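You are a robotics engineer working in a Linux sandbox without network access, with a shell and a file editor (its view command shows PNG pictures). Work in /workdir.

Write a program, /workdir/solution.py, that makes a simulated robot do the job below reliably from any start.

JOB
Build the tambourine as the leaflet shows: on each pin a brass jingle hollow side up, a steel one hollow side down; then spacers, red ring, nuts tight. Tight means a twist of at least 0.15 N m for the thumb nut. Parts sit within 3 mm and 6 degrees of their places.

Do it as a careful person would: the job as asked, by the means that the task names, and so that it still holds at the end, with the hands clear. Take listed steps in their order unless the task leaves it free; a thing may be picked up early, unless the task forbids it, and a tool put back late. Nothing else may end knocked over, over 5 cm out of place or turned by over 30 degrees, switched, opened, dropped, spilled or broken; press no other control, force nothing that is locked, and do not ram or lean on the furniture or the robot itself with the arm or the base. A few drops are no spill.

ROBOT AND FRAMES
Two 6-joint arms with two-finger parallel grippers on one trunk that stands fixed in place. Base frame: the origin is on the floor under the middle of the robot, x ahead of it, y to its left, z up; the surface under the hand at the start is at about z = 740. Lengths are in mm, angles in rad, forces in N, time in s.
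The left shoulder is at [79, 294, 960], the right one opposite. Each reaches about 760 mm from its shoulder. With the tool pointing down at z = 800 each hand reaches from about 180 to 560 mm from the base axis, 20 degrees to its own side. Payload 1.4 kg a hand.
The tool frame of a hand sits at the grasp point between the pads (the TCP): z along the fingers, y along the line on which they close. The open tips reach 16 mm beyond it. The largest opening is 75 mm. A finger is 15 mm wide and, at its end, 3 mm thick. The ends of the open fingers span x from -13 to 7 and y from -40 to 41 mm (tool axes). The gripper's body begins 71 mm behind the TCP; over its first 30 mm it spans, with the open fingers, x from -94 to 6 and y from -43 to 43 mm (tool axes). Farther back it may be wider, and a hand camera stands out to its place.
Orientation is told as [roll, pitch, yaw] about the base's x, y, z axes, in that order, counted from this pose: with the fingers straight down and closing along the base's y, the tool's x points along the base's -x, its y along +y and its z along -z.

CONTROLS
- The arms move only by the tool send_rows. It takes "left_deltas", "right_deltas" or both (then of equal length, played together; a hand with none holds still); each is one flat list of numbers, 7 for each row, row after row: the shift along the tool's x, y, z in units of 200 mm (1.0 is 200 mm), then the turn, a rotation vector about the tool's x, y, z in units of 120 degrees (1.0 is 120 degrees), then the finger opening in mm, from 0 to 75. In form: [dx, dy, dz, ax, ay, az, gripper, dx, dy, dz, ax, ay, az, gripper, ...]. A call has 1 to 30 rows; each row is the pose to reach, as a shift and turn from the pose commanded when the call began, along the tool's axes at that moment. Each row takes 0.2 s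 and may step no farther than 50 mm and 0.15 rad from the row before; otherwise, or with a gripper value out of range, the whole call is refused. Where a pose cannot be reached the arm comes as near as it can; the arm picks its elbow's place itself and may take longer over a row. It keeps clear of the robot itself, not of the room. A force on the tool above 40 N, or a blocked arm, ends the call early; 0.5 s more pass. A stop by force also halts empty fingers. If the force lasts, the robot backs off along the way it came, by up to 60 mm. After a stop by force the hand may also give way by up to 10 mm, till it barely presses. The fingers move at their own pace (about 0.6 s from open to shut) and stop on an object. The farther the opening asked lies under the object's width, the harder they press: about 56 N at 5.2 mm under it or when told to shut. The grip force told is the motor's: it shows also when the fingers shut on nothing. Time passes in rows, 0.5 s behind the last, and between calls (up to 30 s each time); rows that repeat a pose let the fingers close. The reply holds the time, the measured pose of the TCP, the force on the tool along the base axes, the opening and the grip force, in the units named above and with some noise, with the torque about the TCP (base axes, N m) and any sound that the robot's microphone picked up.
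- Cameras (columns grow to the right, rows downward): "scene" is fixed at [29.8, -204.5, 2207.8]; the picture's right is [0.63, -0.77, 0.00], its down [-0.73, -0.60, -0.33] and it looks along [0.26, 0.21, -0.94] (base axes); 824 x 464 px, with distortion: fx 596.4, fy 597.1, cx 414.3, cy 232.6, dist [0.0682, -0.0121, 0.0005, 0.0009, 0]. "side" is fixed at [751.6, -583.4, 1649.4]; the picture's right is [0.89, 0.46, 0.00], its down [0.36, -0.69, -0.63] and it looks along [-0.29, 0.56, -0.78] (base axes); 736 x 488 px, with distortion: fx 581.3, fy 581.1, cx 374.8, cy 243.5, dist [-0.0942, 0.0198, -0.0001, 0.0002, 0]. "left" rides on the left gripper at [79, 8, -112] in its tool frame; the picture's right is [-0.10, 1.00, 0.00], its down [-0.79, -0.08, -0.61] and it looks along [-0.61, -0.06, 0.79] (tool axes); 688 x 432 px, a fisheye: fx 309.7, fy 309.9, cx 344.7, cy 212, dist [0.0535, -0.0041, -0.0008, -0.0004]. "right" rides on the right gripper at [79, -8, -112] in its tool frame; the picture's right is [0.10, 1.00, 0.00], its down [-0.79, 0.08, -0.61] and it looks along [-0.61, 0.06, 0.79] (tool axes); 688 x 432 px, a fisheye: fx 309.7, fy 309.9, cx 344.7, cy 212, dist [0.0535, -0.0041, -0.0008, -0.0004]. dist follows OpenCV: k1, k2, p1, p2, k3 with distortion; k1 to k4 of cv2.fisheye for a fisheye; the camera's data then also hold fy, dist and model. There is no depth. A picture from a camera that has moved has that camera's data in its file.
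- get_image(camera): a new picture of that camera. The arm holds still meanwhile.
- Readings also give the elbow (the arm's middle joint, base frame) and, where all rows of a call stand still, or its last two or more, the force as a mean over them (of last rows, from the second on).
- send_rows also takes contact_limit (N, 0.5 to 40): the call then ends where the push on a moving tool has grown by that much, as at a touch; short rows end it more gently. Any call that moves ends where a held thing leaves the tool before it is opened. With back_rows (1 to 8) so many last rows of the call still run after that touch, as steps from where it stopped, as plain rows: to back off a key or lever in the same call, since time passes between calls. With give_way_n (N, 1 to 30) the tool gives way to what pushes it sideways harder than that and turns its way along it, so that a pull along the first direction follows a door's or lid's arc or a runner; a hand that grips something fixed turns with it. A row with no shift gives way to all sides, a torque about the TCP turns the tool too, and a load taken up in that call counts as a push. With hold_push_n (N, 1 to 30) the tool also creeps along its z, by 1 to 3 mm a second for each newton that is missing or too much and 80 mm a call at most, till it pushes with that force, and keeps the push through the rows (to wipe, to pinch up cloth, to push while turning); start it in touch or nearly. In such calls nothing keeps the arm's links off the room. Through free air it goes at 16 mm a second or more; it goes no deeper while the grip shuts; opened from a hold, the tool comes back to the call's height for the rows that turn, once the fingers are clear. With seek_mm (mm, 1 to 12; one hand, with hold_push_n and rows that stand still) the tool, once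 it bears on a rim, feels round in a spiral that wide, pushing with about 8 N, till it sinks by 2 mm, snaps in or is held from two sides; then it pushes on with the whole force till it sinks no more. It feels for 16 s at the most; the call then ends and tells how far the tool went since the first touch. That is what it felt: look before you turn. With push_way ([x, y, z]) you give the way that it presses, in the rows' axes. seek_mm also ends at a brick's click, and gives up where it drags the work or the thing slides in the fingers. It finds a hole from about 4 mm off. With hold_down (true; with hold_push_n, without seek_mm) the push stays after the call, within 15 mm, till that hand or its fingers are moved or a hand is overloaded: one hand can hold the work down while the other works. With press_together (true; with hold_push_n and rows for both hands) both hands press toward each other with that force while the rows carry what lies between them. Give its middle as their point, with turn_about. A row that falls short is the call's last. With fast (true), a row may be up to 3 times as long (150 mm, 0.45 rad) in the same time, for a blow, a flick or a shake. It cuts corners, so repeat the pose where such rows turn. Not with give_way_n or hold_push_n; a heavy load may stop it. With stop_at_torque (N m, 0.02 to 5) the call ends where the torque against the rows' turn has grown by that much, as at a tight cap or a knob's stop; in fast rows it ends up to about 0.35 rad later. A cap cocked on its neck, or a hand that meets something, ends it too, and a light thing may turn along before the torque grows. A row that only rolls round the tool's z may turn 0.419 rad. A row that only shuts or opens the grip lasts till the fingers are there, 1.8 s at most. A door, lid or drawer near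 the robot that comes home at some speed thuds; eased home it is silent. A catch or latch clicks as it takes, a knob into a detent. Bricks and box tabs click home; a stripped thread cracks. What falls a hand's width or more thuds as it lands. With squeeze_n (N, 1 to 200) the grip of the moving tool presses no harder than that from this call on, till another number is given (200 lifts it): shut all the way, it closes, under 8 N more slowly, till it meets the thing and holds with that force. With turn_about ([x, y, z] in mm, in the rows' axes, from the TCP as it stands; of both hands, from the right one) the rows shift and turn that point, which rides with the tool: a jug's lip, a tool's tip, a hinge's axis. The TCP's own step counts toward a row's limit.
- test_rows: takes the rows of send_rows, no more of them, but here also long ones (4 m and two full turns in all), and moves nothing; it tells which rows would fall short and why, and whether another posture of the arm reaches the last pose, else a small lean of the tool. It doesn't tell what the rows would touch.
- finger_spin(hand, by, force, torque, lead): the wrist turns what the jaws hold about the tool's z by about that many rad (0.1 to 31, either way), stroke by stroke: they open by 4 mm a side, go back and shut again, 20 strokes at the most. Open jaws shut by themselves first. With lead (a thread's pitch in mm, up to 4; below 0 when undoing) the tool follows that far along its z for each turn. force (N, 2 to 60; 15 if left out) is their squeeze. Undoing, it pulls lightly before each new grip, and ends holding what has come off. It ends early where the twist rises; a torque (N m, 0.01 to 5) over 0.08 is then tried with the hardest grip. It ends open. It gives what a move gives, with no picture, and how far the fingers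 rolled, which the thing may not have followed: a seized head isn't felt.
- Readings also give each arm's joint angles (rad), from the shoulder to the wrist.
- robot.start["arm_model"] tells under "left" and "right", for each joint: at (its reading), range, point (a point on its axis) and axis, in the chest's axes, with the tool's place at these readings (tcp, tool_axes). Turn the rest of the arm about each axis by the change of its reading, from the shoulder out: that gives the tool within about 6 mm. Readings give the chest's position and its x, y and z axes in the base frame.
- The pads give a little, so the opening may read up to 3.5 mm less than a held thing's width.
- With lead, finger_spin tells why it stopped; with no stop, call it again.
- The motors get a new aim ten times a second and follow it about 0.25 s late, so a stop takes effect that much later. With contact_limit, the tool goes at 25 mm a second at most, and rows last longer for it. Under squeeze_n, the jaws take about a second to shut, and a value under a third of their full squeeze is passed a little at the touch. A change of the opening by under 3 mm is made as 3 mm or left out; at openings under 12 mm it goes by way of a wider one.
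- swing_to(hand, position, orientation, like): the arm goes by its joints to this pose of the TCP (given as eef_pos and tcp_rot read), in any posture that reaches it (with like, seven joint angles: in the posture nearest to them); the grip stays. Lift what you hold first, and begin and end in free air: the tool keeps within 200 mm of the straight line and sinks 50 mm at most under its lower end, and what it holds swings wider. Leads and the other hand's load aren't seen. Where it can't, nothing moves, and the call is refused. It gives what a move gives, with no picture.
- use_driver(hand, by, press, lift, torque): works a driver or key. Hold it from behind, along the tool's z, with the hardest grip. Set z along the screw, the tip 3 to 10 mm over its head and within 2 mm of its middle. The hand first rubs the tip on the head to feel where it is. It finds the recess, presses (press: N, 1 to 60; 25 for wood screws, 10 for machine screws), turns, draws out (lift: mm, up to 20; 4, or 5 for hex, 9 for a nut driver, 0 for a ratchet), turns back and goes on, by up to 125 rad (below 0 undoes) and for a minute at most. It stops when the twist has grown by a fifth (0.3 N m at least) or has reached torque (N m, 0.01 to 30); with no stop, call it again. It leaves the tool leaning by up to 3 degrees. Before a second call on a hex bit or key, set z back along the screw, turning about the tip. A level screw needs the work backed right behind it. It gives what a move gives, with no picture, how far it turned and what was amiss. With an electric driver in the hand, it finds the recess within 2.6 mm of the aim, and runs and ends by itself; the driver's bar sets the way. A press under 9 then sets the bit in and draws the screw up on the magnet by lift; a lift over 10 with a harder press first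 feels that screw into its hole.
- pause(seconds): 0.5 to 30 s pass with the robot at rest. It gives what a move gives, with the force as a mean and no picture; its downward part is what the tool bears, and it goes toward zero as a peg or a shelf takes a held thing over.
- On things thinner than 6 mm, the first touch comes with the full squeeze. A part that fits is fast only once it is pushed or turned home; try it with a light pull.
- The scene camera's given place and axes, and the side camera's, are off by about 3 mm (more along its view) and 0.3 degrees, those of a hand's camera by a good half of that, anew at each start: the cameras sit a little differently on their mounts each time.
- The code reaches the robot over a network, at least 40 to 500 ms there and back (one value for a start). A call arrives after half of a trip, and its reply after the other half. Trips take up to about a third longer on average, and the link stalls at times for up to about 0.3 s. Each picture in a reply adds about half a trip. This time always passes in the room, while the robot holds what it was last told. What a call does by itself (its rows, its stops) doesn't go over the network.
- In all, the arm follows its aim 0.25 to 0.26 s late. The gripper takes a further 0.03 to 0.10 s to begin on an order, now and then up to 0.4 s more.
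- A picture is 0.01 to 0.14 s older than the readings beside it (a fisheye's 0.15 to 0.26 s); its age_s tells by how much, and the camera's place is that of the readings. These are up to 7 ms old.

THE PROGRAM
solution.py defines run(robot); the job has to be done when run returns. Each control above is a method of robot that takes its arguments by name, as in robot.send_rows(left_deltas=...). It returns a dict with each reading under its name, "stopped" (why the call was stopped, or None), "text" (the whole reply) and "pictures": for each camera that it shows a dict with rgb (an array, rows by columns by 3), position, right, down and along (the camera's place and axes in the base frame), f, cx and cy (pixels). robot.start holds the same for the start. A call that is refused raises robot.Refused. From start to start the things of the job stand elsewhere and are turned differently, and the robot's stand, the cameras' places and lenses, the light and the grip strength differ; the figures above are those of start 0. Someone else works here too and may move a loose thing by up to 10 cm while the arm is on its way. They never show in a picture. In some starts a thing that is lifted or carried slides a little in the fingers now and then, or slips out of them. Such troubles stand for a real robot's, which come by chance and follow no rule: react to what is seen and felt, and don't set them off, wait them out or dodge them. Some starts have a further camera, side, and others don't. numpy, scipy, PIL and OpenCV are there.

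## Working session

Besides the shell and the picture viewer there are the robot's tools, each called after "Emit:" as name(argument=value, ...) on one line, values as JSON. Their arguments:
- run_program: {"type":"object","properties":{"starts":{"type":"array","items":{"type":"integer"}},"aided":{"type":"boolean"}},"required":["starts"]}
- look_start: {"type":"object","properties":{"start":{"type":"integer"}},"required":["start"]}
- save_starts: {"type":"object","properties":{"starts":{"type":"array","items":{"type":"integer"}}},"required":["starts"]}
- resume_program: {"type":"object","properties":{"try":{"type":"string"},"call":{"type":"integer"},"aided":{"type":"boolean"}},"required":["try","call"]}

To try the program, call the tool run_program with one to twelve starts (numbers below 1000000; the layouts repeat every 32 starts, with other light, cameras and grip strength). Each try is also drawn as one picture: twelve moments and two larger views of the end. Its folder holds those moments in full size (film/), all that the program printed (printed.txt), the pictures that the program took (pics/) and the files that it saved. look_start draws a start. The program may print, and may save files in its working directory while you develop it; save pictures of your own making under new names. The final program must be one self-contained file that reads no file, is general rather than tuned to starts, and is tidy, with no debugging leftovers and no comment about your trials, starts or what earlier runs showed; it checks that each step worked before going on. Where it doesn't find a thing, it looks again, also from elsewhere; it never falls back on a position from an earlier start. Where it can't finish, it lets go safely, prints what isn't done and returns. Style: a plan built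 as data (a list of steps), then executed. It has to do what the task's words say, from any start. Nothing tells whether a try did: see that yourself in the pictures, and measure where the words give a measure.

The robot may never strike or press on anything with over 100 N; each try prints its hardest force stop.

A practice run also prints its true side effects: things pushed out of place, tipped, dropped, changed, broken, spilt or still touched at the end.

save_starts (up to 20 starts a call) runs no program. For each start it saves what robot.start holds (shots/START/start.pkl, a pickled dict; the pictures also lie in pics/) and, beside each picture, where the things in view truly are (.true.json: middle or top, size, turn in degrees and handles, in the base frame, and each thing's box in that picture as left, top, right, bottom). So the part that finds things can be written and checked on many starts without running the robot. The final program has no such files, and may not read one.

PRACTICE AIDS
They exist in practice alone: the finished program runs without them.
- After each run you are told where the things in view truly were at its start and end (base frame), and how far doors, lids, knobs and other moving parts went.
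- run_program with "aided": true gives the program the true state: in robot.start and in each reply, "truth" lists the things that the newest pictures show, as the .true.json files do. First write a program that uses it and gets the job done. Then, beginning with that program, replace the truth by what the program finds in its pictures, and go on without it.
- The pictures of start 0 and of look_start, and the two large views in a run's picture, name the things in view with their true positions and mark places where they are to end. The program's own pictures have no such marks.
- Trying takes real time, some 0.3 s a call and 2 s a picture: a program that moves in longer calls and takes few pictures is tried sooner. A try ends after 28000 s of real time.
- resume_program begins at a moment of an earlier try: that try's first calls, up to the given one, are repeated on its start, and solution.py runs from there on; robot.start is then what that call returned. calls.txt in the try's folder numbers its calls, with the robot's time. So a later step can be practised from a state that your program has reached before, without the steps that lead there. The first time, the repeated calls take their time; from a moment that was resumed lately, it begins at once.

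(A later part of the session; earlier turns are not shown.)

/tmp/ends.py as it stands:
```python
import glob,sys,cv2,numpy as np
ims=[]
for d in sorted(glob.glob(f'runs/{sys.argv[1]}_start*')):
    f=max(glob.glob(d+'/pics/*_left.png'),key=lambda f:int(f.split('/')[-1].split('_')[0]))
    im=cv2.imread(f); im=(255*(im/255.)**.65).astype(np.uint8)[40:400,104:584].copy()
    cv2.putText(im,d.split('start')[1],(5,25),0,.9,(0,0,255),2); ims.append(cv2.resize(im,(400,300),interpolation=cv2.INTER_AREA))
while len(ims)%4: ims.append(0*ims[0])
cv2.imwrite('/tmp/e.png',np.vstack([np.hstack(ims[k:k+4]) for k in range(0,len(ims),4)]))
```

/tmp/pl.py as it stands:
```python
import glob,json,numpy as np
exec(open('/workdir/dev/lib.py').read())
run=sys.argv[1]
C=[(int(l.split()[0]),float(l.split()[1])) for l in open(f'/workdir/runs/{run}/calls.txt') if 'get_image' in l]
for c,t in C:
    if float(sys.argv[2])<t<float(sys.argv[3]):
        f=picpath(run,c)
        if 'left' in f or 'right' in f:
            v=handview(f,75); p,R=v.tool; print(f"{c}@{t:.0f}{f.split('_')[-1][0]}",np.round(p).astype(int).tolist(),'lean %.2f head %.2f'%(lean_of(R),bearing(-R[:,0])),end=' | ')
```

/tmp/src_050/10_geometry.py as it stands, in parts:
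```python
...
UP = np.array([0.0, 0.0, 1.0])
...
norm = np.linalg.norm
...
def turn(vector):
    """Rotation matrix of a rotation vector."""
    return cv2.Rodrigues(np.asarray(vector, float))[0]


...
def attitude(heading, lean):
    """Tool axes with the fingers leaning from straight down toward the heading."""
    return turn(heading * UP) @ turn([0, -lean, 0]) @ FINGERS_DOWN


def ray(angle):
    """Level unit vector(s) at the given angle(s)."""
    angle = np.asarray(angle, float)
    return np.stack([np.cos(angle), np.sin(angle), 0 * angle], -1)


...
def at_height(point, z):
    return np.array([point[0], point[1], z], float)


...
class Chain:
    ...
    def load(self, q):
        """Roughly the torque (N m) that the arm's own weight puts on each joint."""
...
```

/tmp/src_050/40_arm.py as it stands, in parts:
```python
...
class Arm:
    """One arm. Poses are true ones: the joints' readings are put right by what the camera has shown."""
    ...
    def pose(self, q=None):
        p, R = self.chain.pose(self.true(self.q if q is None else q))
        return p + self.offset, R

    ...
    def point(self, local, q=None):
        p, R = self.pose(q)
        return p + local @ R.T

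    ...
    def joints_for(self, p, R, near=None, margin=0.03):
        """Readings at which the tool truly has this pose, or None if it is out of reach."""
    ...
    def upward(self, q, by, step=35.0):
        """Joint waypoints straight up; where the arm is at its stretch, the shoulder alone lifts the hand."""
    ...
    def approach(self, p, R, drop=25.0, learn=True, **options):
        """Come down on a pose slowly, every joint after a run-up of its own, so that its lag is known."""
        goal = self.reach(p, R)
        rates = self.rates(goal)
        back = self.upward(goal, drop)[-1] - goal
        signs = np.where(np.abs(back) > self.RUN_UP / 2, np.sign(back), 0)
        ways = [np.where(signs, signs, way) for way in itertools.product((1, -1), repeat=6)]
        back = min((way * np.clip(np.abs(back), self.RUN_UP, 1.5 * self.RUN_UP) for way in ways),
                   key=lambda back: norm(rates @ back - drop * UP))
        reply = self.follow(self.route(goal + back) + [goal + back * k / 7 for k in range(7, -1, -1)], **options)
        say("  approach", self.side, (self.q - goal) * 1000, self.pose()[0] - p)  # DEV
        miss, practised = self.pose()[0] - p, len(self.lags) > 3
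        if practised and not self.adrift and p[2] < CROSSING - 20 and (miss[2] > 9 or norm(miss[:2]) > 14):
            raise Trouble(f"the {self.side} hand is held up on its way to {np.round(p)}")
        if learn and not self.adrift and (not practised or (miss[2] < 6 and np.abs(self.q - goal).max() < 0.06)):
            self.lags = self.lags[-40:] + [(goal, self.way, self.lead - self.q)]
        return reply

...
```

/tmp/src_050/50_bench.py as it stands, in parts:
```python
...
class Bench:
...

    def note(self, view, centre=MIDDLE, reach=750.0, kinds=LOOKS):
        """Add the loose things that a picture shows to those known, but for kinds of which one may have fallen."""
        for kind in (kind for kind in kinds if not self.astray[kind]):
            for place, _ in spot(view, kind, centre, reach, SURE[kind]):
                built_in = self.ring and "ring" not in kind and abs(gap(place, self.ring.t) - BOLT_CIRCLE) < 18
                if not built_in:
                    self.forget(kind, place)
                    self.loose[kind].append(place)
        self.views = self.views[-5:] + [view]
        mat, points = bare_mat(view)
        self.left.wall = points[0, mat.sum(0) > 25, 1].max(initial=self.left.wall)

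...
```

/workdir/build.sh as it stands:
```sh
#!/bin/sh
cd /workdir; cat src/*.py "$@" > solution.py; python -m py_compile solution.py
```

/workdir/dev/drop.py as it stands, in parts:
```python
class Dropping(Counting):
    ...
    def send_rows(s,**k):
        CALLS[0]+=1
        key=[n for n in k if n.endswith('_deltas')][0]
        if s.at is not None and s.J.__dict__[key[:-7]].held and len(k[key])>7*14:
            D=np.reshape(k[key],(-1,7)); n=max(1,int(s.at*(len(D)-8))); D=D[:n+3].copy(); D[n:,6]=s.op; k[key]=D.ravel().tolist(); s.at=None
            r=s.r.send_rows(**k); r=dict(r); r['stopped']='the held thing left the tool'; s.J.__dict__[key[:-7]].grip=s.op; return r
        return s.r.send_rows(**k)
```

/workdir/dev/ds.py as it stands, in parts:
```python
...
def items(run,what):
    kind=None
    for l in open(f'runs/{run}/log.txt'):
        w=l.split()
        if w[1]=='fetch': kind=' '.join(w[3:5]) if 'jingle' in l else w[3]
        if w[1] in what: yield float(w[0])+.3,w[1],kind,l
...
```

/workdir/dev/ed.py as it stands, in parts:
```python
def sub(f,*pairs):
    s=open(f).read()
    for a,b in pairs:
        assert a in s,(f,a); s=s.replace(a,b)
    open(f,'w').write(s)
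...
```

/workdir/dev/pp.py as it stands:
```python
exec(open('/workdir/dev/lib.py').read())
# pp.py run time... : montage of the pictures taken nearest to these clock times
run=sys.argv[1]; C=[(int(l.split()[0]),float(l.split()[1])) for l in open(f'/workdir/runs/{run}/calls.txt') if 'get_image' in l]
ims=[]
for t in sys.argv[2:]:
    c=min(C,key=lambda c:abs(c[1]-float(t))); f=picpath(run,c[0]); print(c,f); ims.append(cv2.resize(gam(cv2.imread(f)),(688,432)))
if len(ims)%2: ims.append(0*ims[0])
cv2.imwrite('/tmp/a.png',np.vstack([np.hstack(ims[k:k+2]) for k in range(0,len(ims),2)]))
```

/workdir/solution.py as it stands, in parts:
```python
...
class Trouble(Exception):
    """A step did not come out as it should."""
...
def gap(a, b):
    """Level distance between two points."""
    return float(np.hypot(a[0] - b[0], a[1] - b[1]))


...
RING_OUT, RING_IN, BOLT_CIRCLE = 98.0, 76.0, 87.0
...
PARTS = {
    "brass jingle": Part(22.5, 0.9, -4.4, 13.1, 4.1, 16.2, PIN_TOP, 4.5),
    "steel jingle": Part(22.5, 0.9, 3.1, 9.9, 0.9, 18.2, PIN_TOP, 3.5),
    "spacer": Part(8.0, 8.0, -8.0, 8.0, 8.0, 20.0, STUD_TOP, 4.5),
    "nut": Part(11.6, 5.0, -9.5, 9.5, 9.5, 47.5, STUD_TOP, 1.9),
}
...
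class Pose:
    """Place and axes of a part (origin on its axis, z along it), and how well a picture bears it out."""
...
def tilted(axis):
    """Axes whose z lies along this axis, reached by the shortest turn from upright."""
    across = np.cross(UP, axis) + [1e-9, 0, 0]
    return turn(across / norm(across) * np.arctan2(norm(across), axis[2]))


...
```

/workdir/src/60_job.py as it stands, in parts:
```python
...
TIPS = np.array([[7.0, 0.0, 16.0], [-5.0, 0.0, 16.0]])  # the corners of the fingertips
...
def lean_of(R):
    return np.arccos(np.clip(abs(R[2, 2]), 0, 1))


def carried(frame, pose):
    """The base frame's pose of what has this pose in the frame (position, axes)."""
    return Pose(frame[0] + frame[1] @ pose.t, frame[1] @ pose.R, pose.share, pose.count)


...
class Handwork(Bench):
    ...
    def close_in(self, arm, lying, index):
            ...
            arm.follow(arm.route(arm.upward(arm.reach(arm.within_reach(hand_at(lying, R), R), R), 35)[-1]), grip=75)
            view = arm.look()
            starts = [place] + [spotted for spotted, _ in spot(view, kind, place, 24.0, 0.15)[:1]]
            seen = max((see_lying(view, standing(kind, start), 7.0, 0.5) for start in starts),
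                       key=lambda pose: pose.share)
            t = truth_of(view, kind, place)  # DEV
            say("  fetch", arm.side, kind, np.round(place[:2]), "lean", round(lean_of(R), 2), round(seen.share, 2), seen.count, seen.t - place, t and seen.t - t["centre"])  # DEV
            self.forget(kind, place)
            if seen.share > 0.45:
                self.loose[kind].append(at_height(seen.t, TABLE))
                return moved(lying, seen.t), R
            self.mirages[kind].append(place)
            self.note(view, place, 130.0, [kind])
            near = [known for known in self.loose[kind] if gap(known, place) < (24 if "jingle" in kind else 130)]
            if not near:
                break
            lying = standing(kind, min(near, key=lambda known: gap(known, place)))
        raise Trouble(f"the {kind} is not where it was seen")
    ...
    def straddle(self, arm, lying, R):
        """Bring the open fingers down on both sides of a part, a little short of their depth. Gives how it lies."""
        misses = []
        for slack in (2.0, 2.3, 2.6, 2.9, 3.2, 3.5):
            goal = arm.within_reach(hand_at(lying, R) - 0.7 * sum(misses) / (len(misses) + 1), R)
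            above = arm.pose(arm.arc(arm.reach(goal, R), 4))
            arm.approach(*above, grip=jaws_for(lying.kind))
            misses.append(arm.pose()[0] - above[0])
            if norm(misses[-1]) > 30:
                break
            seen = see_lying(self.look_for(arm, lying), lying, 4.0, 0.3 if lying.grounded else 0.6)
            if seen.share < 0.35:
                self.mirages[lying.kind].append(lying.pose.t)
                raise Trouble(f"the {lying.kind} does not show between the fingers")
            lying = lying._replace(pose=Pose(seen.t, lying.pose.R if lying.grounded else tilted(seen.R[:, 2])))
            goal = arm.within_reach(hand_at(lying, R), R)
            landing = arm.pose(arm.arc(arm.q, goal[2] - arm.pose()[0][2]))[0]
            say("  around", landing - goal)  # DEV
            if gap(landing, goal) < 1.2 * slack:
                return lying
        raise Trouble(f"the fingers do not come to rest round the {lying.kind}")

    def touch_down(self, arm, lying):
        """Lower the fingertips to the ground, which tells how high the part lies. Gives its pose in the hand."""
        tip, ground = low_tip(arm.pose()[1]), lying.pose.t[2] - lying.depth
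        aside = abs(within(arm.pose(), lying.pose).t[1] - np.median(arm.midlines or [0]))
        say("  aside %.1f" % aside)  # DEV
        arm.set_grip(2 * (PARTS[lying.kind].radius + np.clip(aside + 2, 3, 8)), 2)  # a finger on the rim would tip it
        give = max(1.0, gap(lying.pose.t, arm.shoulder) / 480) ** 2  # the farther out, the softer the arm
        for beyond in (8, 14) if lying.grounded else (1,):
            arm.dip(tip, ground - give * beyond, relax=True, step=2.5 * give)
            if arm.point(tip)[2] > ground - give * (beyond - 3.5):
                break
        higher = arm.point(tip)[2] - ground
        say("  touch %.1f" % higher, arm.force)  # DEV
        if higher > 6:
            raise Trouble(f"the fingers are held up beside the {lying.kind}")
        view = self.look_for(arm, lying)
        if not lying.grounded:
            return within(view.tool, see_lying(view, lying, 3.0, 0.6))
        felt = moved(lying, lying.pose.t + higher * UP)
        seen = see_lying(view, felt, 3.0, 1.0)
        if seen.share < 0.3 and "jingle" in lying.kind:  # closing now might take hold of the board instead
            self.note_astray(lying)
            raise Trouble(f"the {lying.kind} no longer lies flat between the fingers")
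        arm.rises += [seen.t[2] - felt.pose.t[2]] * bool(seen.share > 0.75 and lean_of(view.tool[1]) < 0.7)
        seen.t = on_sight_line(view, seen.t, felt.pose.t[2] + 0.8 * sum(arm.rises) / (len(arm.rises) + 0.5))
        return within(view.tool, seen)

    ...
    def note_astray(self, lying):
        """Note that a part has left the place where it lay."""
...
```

```bash
cd /workdir && python /tmp/pl.py 054_start128 580 700; echo; awk '$2>618 && $2<750' runs/054_start128/calls.txt | awk '{printf "%s@%s%s ", $1,$2,($4=="get_image"?"P":($4=="send_rows"?"":$4))}'; python dev/pp.py 054_start128 693 711 744 748
```

```text
293@580r [557, -99, 792] lean 0.30 head 0.45 | 295@584r [563, -99, 769] lean 0.33 head 0.45 | 298@588r [561, -100, 764] lean 0.32 head 0.46 | 303@599r [438, -2, 801] lean 0.39 head 1.82 | 305@602r [431, -7, 773] lean 0.37 head 1.80 | 310@607r [426, -10, 805] lean 0.36 head 1.79 | 313@617l [242, 345, 790] lean 0.07 head 1.28 | 315@621l [247, 349, 757] lean 0.04 head 1.29 | 322@638l [240, 351, 788] lean 0.06 head -1.12 | 329@655l [242, 346, 790] lean 0.06 head 1.69 | 337@674l [242, 350, 786] lean 0.06 head -1.52 | 344@693l [239, 353, 788] lean 0.06 head -0.91 | 
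314@621.1 315@621.2P 316@625.4 317@626.8 318@629.2 319@629.2P 320@630.5P 321@637.8 322@637.8P 323@641.5 324@642.9 325@647.3 326@647.3P 327@648.5P 328@654.7 329@654.8P 330@658.4 331@659.8 332@662.9 333@663.0P 334@664.2P 335@669.9 336@673.6 337@673.7P 338@677.4 339@678.8 340@684.4 341@684.4P 342@685.7P 343@693.1 344@693.1P 345@696.8 346@698.2 347@702.1 348@702.2P 349@703.4P 350@711.0 351@711.1P 352@714.8 353@716.1 354@719.9 355@720.0P 356@721.3P 357@727.2 358@727.3P 359@730.9 360@732.3 361@734.7 362@734.8P 363@736.1P 364@744.1 365@744.2P 366@747.9 367@748.0P 368@749.4 (344, 693.1) /workdir/runs/054_start128/pics/389_left.png
(351, 711.1) /workdir/runs/054_start128/pics/396_left.png
(365, 744.2) /workdir/runs/054_start128/pics/410_left.png
(367, 748.0) /workdir/runs/054_start128/pics/412_left.png
```

View /tmp/a.png

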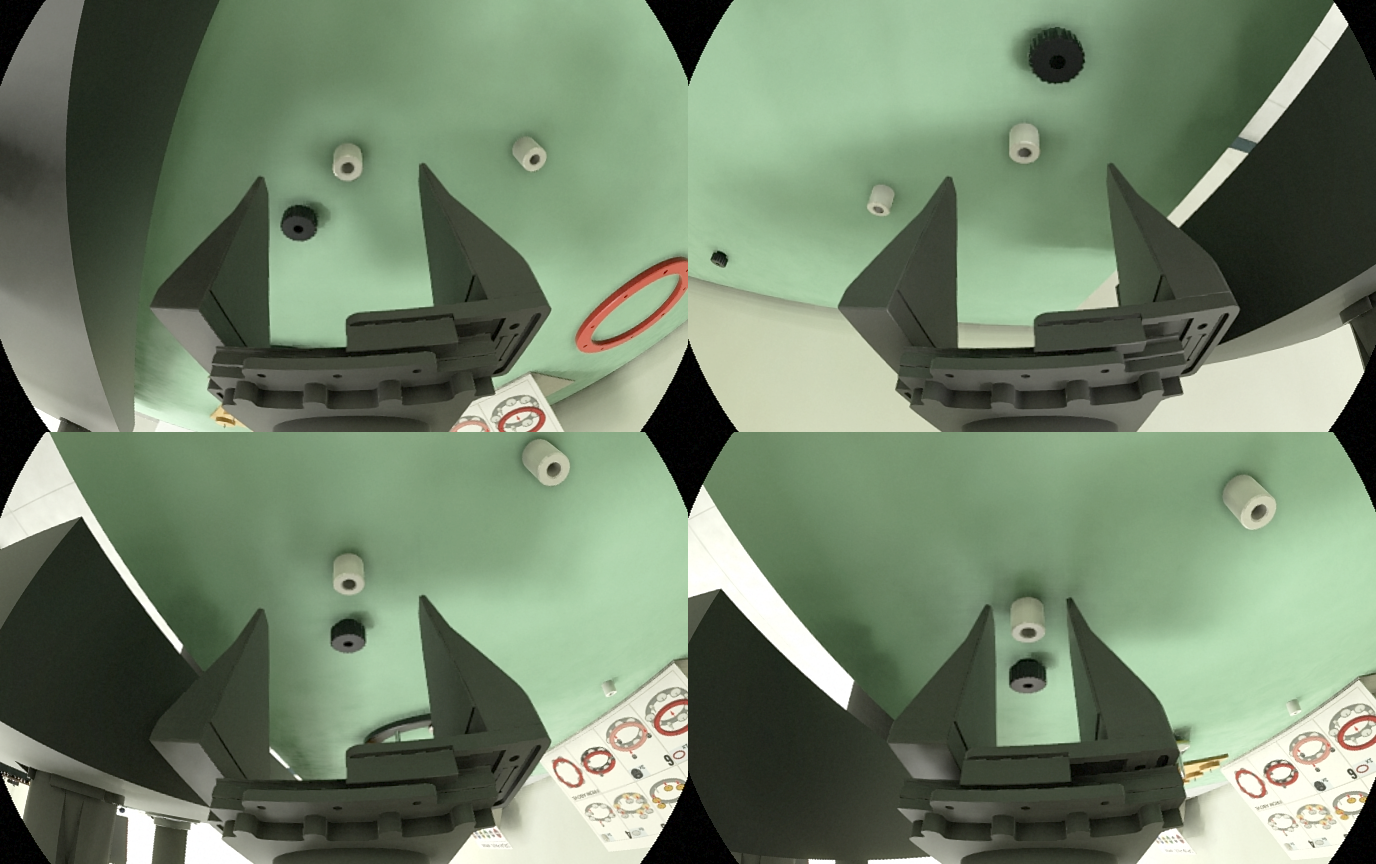

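```bash
cd /workdir && cat > dev/y11.py <<'E'
def run(robot):
    open('/workdir/dev/from.txt').read()
    s=robot.start
    print({k:v for k,v in s.items() if k.startswith('left') or k in('clock','stopped')}); print(s['text'][-250:])
    r=robot.pause(seconds=1); print(r['left_eef_pos'],r['left_force'],r['left_torque'])
    robot.get_image(camera='left'); robot.get_image(camera='scene')
    r=robot.send_rows(left_deltas=[0,0,-0.1,0,0,0,36]*5); print(r['left_eef_pos'],r['left_force'],r['left_torque'],r['left_joint angles'])
E
./build.sh dev/xc.py dev/y11.py
```

```text
(no output)
```

Emit:
resume_program(try="054_start128", call=323)

```text
start 128: the program ran to its end; ended at 645 s after 4 calls; force stops 0; side effects: none; picture: runs/055_start128/film.png
truly, at the start (base frame, mm): pin ring middle [399.0, 109.0, 763.0], turned -120.0 degrees; top ring middle [689.0, 389.0, 745.0], turned -73.0 degrees; brass jingle middle [337.0, -104.0, 761.0], turned -88.0 degrees; steel jingle middle [493.0, -99.0, 761.0], turned -88.0 degrees; brass jingle middle [339.0, -182.0, 761.0], turned -88.0 degrees; steel jingle middle [495.0, -177.0, 761.0], turned -88.0 degrees; brass jingle middle [341.0, -259.0, 761.0], turned -88.0 degrees; steel jingle middle [497.0, -255.0, 761.0], turned -88.0 degrees; brass jingle middle [415.0, -101.0, 761.0], turned -88.0 degrees; steel jingle middle [571.0, -97.0, 761.0], turned -88.0 degrees; brass jingle middle [417.0, -179.0, 761.0], turned -88.0 degrees; steel jingle middle [573.0, -175.0, 761.0], turned -88.0 degrees; brass jingle middle [419.0, -257.0, 761.0], turned -88.0 degrees; steel jingle middle [575.0, -253.0, 761.0], turned -88.0 degrees; spacer middle [245.0, 353.0, 748.0], turned -161.0 degrees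; spacer middle [564.0, 167.0, 748.0], turned -102.0 degrees
truly, at the end (base frame, mm): pin ring middle [351.0, 44.0, 763.0], turned -78.0 degrees; top ring middle [689.0, 389.0, 745.0], turned -73.0 degrees; brass jingle middle [405.0, 114.0, 755.0], turned 157.0 degrees; steel jingle middle [263.0, 57.0, 760.0], turned 135.0 degrees; brass jingle middle [263.0, 57.0, 755.0], turned -153.0 degrees; steel jingle middle [348.0, 132.0, 760.0], turned -100.0 degrees; brass jingle middle [348.0, 131.0, 755.0], turned -90.0 degrees; steel jingle middle [405.0, 114.0, 760.0], turned -95.0 degrees; brass jingle middle [428.0, 3.0, 755.0], turned -21.0 degrees; steel jingle middle [428.0, 2.0, 760.0], turned -9.0 degrees; brass jingle middle [383.0, -38.0, 755.0], turned -166.0 degrees; steel jingle middle [383.0, -38.0, 760.0], turned 6.0 degrees; brass jingle middle [275.0, -2.0, 755.0], turned -127.0 degrees; steel jingle middle [275.0, -2.0, 760.0], turned 11.0 degrees; spacer middle [245.0, 353.0, 748.0], turned -162.0 degrees; spacer middle [564.0, 167.0, 748.0], turned -102.0 degrees
{'stopped': None, 'clock': 641.5, 'left_eef_pos': [257.7, 353.3, 770.1], 'left_tcp_rot': [0.0, -0.025, -1.112], 'left_force': [0.4, -4.3, 20.5], 'left_torque': [-0.14, 0.32, 0.07], 'left_opening': 35.7, 'left_grip_force': 0.1, 'left_joint angles': [-0.08, 0.199, 0.0, 2.578, 0.358, 1.548, -1.192], 'left_elbow': [131.8, 306.0, 1219.2], "left joints allow a turn about the tool's z of": [0.698, -3.142]}
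3, 0.0, 2.007, 1.288, 1.557, -0.173]
right_elbow: [52.0, -294.2, 1221.8]
left joints allow a turn about the tool's z of: [0.698, -3.142]
chest position: [-0.1, -0.1, 960.1]
chest axes: [[1.0, 0.0, 0.0002], [0.0, 1.0, 0.0003], [-0.0002, -0.0003, 1.0]]
[257.8, 353.4, 770.2] [-0.6, -3.5, 19.8] [-0.14, 0.29, 0.06]
[249.1, 352.9, 777.5] [1.3, -0.5, -2.0] [-0.01, -0.02, 0.03] [-0.086, 0.161, 0.0, 2.583, 0.414, 1.546, -1.196]
```

```bash
cd /workdir; cp dev/final_054.py solution.py; ls runs/055_start128/pics | tail -6
```

```text
371_left.json
371_left.png
372_scene.json
372_scene.png
```

```bash
cd /workdir && cat > /tmp/f3.py <<'E'
exec(open('/workdir/dev/lib.py').read())
import types
say=lambda *a:None; CLOCK=[0]
f=sorted(glob.glob('/workdir/shots/*/start.pkl'))[0]
rob=types.SimpleNamespace(start=pickle.load(open(f,'rb')))
A=Arm(rob,'left')
def back_for(self,goal,drop,top):
    rates=self.rates(goal); back=self.upward(goal,drop)[-1]-goal
    signs=np.where(np.abs(back)>self.RUN_UP/2,np.sign(back),0)
    ways=[np.where(signs,signs,way) for way in itertools.product((1,-1),repeat=6)]
    b=min((way*np.clip(np.abs(back),self.RUN_UP,top*self.RUN_UP) for way in ways),key=lambda b:norm(rates@b-drop*UP))
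    return back,b,self.point(TIPS[0],goal+b)-self.point(TIPS[0],goal)
for r,lean in((175,0),(190,0),(210,0),(240,0),(280,0),(330,0),(380,0),(430,0),(470,0),(520,.3),(600,.6)):
  for h in(1.3,):
    R=attitude(.2+h*(lean==0),lean); q=A.joints_for(at_height(A.shoulder+r*ray(.2),760),R)
    if q is None: continue
    e,b,d=back_for(A,q,25,1.5); _,b2,d2=back_for(A,q,25,3)
    T=turn(-.2*UP); print(r,lean,'exact',np.round(e*1000),'now',np.round(b*1000),np.round(T@d,1),'wide',np.round(b2*1000),np.round(T@d2,1))
E
python /tmp/f3.py
```

```text
175 0 exact [   0. -120.  -31.  151.    0.    0.] now [ 20. -75. -40.  60.  30. -30.] [15.3  6.1 16.1] wide [  20. -120.  -40.  120.   30.  -30.] [ 8.7  4.7 24.3]
190 0 exact [   0. -112.  -29.  141.    0.    0.] now [ 20. -75. -40.  60.  30. -30.] [15.3  5.5 17.4] wide [  20. -112.  -40.  120.   30.  -30.] [ 7.2  3.9 24.7]
210 0 exact [   0. -102.  -27.  129.    0.    0.] now [ 20. -75. -40.  60.  30. -30.] [15.2  4.7 19.1] wide [  20. -102.  -40.  120.   30.  -30.] [ 5.2  3.  25.3]
240 0 exact [  0. -90. -25. 114.   0.   0.] now [ 20. -75. -40.  60.  30. -30.] [15.   3.7 21.7] wide [ 20. -90. -40. 114.  30. -30.] [ 4.2  2.1 25.9]
280 0 exact [ -0. -78. -22.  99.  -0.   0.] now [ 20. -75. -40.  60.  30. -30.] [14.7  2.4 25.3] wide [ 20. -78. -40.  99.  30. -30.] [ 5.2  1.3 26.5]
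330 0 exact [ -0. -65. -21.  86.  -0.   0.] now [ 20. -65. -40.  60.  30. -30.] [12.2  0.8 26.7] wide [ 20. -65. -40.  86.  30. -30.] [ 5.7  0.2 27. ]
380 0 exact [ -0. -56. -20.  76.  -0.   0.] now [ 20. -56. -40.  60.  30. -30.] [ 9.6 -0.6 27.2] wide [ 20. -56. -40.  76.  30. -30.] [ 5.6 -1.  27.5]
430 0 exact [ -0. -48. -22.  69.  -0.   0.] now [ 20. -50. -40.  60.  30. -30.] [ 7.3 -1.9 28.3] wide [ 20. -50. -40.  69.  30. -30.] [ 5.  -2.1 28.5]
470 0 exact [ -0. -41. -26.  66.  -0.   0.] now [ 20. -50. -40.  60.  30. -30.] [ 5.9 -2.9 30.9] wide [ 20. -50. -40.  66.  30. -30.] [ 4.3 -3.  31. ]
520 0.3 exact [ -0. -39. -29.  67.  -0.  -0.] now [ 20. -50. -40.  60.  30. -30.] [ 7.5 -3.6 34.2] wide [ 20. -50. -40.  67.  30. -30.] [ 5.8 -3.5 34. ]
600 0.6 exact [ -0. -42. -20.  62.  -0.   0.] now [ 20. -50. -40.  60.  30. -30.] [ 7.8 -5.3 36.9] wide [ 20. -50. -40.  62.  30. -30.] [ 7.4 -5.3 36.7]
```

```bash
cd /workdir && cp -r src /tmp/src_054 && python - <<'E'
exec(open('dev/ed.py').read())
sub('src/40_arm.py',
('''        back = min((way * np.clip(np.abs(back), self.RUN_UP, 1.5 * self.RUN_UP) for way in ways),
''','''        longest = self.RUN_UP * (3 if gap(p, self.shoulder) < 260 else 1.5)  # close in, short ones come down aslant
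        back = min((way * np.clip(np.abs(back), self.RUN_UP, longest) for way in ways),
'''))
sub('src/50_bench.py',
('''                built_in = self.ring and "ring" not in kind and abs(gap(place, self.ring.t) - BOLT_CIRCLE) < 18
                if not built_in:
''','''                if not self.built_in(kind, place):
'''),
('''    def note(self, view,''','''    def built_in(self, kind, place):
        """Whether a small part that shows at a place has to be one of those in the tambourine."""
        near = 30 if "jingle" in kind else 18
        return self.ring and kind in PARTS and abs(gap(place, self.ring.t) - BOLT_CIRCLE) < near

    def note(self, view,'''))
sub('src/60_job.py',
('''            if seen.share > 0.45:
                self.loose''','''            if seen.share > 0.45 and not self.built_in(kind, seen.t):
                self.loose'''),
('''            if seen.share < 0.35:
                self.mirages[lying.kind].append(lying.pose.t)
                raise Trouble(f"the {lying.kind} does not show between the fingers")
            lying = lying._replace(pose=Pose(seen.t, lying.pose.R if lying.grounded else tilted(seen.R[:, 2])))
''','''            if seen.share >= 0.35:
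                lying = lying._replace(pose=Pose(seen.t, lying.pose.R if lying.grounded else tilted(seen.R[:, 2])))
            elif not edge_on(lying, R):
                self.mirages[lying.kind].append(lying.pose.t)
                raise Trouble(f"the {lying.kind} does not show between the fingers")
'''),
('''        if seen.share < 0.3 and "jingle" in lying.kind:  # closing now might take hold of the board instead
            self.note_astray(lying)
''','''        if seen.share < 0.3 and "jingle" in lying.kind and not edge_on(lying, view.tool[1]):
            self.note_astray(lying)  # closing now might take hold of the board instead
'''),
('''def carried(frame, pose):''','''def edge_on(lying, R):
    """Whether a hand at this attitude sees a kept jingle so nearly edge on that the look from above has to do."""
    return lying.kept and "jingle" in lying.kind and lean_of(R) > 0.63


def carried(frame, pose):'''))
E
./final.sh && diff dev/final_054.py solution.py; awk 'length>120' solution.py | wc -l; grep -n "^LOOKS" -A8 src/25_spot.py; grep -n "self.ring = \|self.ring, " src/*.py; sed -n '/def bring_ring_home/,/^    def [a-z]/p' src/70_rings.py
```

```text
1062c1062,1063
<         back = min((way * np.clip(np.abs(back), self.RUN_UP, 1.5 * self.RUN_UP) for way in ways),
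---
>         longest = self.RUN_UP * (3 if gap(p, self.shoulder) < 260 else 1.5)  # close in, short ones come down aslant
>         back = min((way * np.clip(np.abs(back), self.RUN_UP, longest) for way in ways),
1252a1254,1258
>     def built_in(self, kind, place):
>         """Whether a small part that shows at a place has to be one of those in the tambourine."""
>         near = 30 if "jingle" in kind else 18
>         return self.ring and kind in PARTS and abs(gap(place, self.ring.t) - BOLT_CIRCLE) < near
> 
1257,1258c1263
<                 built_in = self.ring and "ring" not in kind and abs(gap(place, self.ring.t) - BOLT_CIRCLE) < 18
<                 if not built_in:
---
>                 if not self.built_in(kind, place):
1588a1594,1598
> def edge_on(lying, R):
>     """Whether a hand at this attitude sees a kept jingle so nearly edge on that the look from above has to do."""
>     return lying.kept and "jingle" in lying.kind and lean_of(R) > 0.63
> 
> 
1756c1766
<             if seen.share > 0.45:
---
>             if seen.share > 0.45 and not self.built_in(kind, seen.t):
1790c1800,1802
<             if seen.share < 0.35:
---
>             if seen.share >= 0.35:
>                 lying = lying._replace(pose=Pose(seen.t, lying.pose.R if lying.grounded else tilted(seen.R[:, 2])))
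>             elif not edge_on(lying, R):
1793d1804
<             lying = lying._replace(pose=Pose(seen.t, lying.pose.R if lying.grounded else tilted(seen.R[:, 2])))
1818,1819c1829,1830
<         if seen.share < 0.3 and "jingle" in lying.kind:  # closing now might take hold of the board instead
<             self.note_astray(lying)
---
>         if seen.share < 0.3 and "jingle" in lying.kind and not edge_on(lying, view.tool[1]):
>             self.note_astray(lying)  # closing now might take hold of the board instead
0
28:LOOKS = {
29-    "pin ring": (8, "dull", (79, 95), "mat", (50, 70)),
30-    "red ring": (8, "red", (79, 95), "mat", (50, 70)),
31-    "brass jingle": (21, "brass", (5, 19), "ground", (29, 39)),
32-    "steel jingle": (21, "pale", (5, 19), "ground", (29, 39)),
33-    "spacer": (9, "pale", (0, 7), "mat", (17, 25)),
34-    "nut": (11, "dark", (0, 9), "mat", (20, 28)),
35-}
36-
src/50_bench.py:50:        self.ring, self.ring_lost, self.capped = None, False, False
src/50_bench.py:208:        start = adjust(view, *join(*fixed), self.ring, self.ring, spread, 1.5)[0] if len(fixed) > 1 else None
src/50_bench.py:210:            start = self.turn_to_pins(view, fit(view, outline, test, self.ring, spread, (20, 12, 6, 3)))
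src/50_bench.py:211:        pose = fit(view, outline, test, start if self.capped else self.ring, spread,
src/50_bench.py:217:        self.ring = level(pose)
src/60_job.py:285:        view.cover_ring(self.ring, RED_TOP if self.capped else BLACK_HEIGHT)
src/70_rings.py:113:        self.ring = self.study(self.left, 4, 6.0)
src/70_rings.py:120:        home = self.clear_place(self.ring, lambda points: (
src/70_rings.py:124:        self.ring = turned_like(self.carry_ring("pin ring", self.ring, home), 0.2, 3 * POST_STEP)
src/70_rings.py:129:        self.ring = self.study(arm, 7, 4.0 if side == "left" else 1.5)
src/70_rings.py:233:            pose = fit(view, outline, test, self.ring, [0.05, 0.05, 0.03, 5, 5, 6], (12, 7, 4, 3, 2, 2), extra=marks)
src/70_rings.py:236:                self.ring = level(pose)
src/90_plan.py:48:            self.ring, self.ring_lost = self.locate(self.left, "pin ring", place), False
    def bring_ring_home(self):
        """Move the pin ring to where both hands reach its posts."""
        self.note(self.look_down(self.left, HOME + [0, 90, 0]), HOME, 300.0, ["spacer", "nut"])
        reach, centre = self.left.upright_reach(TABLE + 66) - 10, self.left.shoulder - BOLT_CIRCLE * ray(0.2)
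        home = self.clear_place(self.ring, lambda points: (
            norm((points - HOME)[..., :2] * [1.0, 0.8], axis=2) + 10 * np.clip(HOME[0] - 5 - points[..., 0], 0, None)
            + 5 * np.clip(norm((points - centre)[..., :2], axis=2) - reach, 0, None)))
        self.ring_lost = True
        self.ring = turned_like(self.carry_ring("pin ring", self.ring, home), 0.2, 3 * POST_STEP)
        self.ring_lost = False

    def learn_arm(self, side):
```

```bash
cd /workdir && cp solution.py dev/final_056.py && md5sum solution.py && grep -cE "DEV|say\(|record\(|truth|open\(" solution.py; python /tmp/names.py | tail -5; python /tmp/ends.py 054
```

```text
4fa1e21a2540075e2f0541d8d8c18027  solution.py
0
unused local forget apart
unused local obstacles part
unused local press_on facing
unused top {'run'}
unread attrs set()
```

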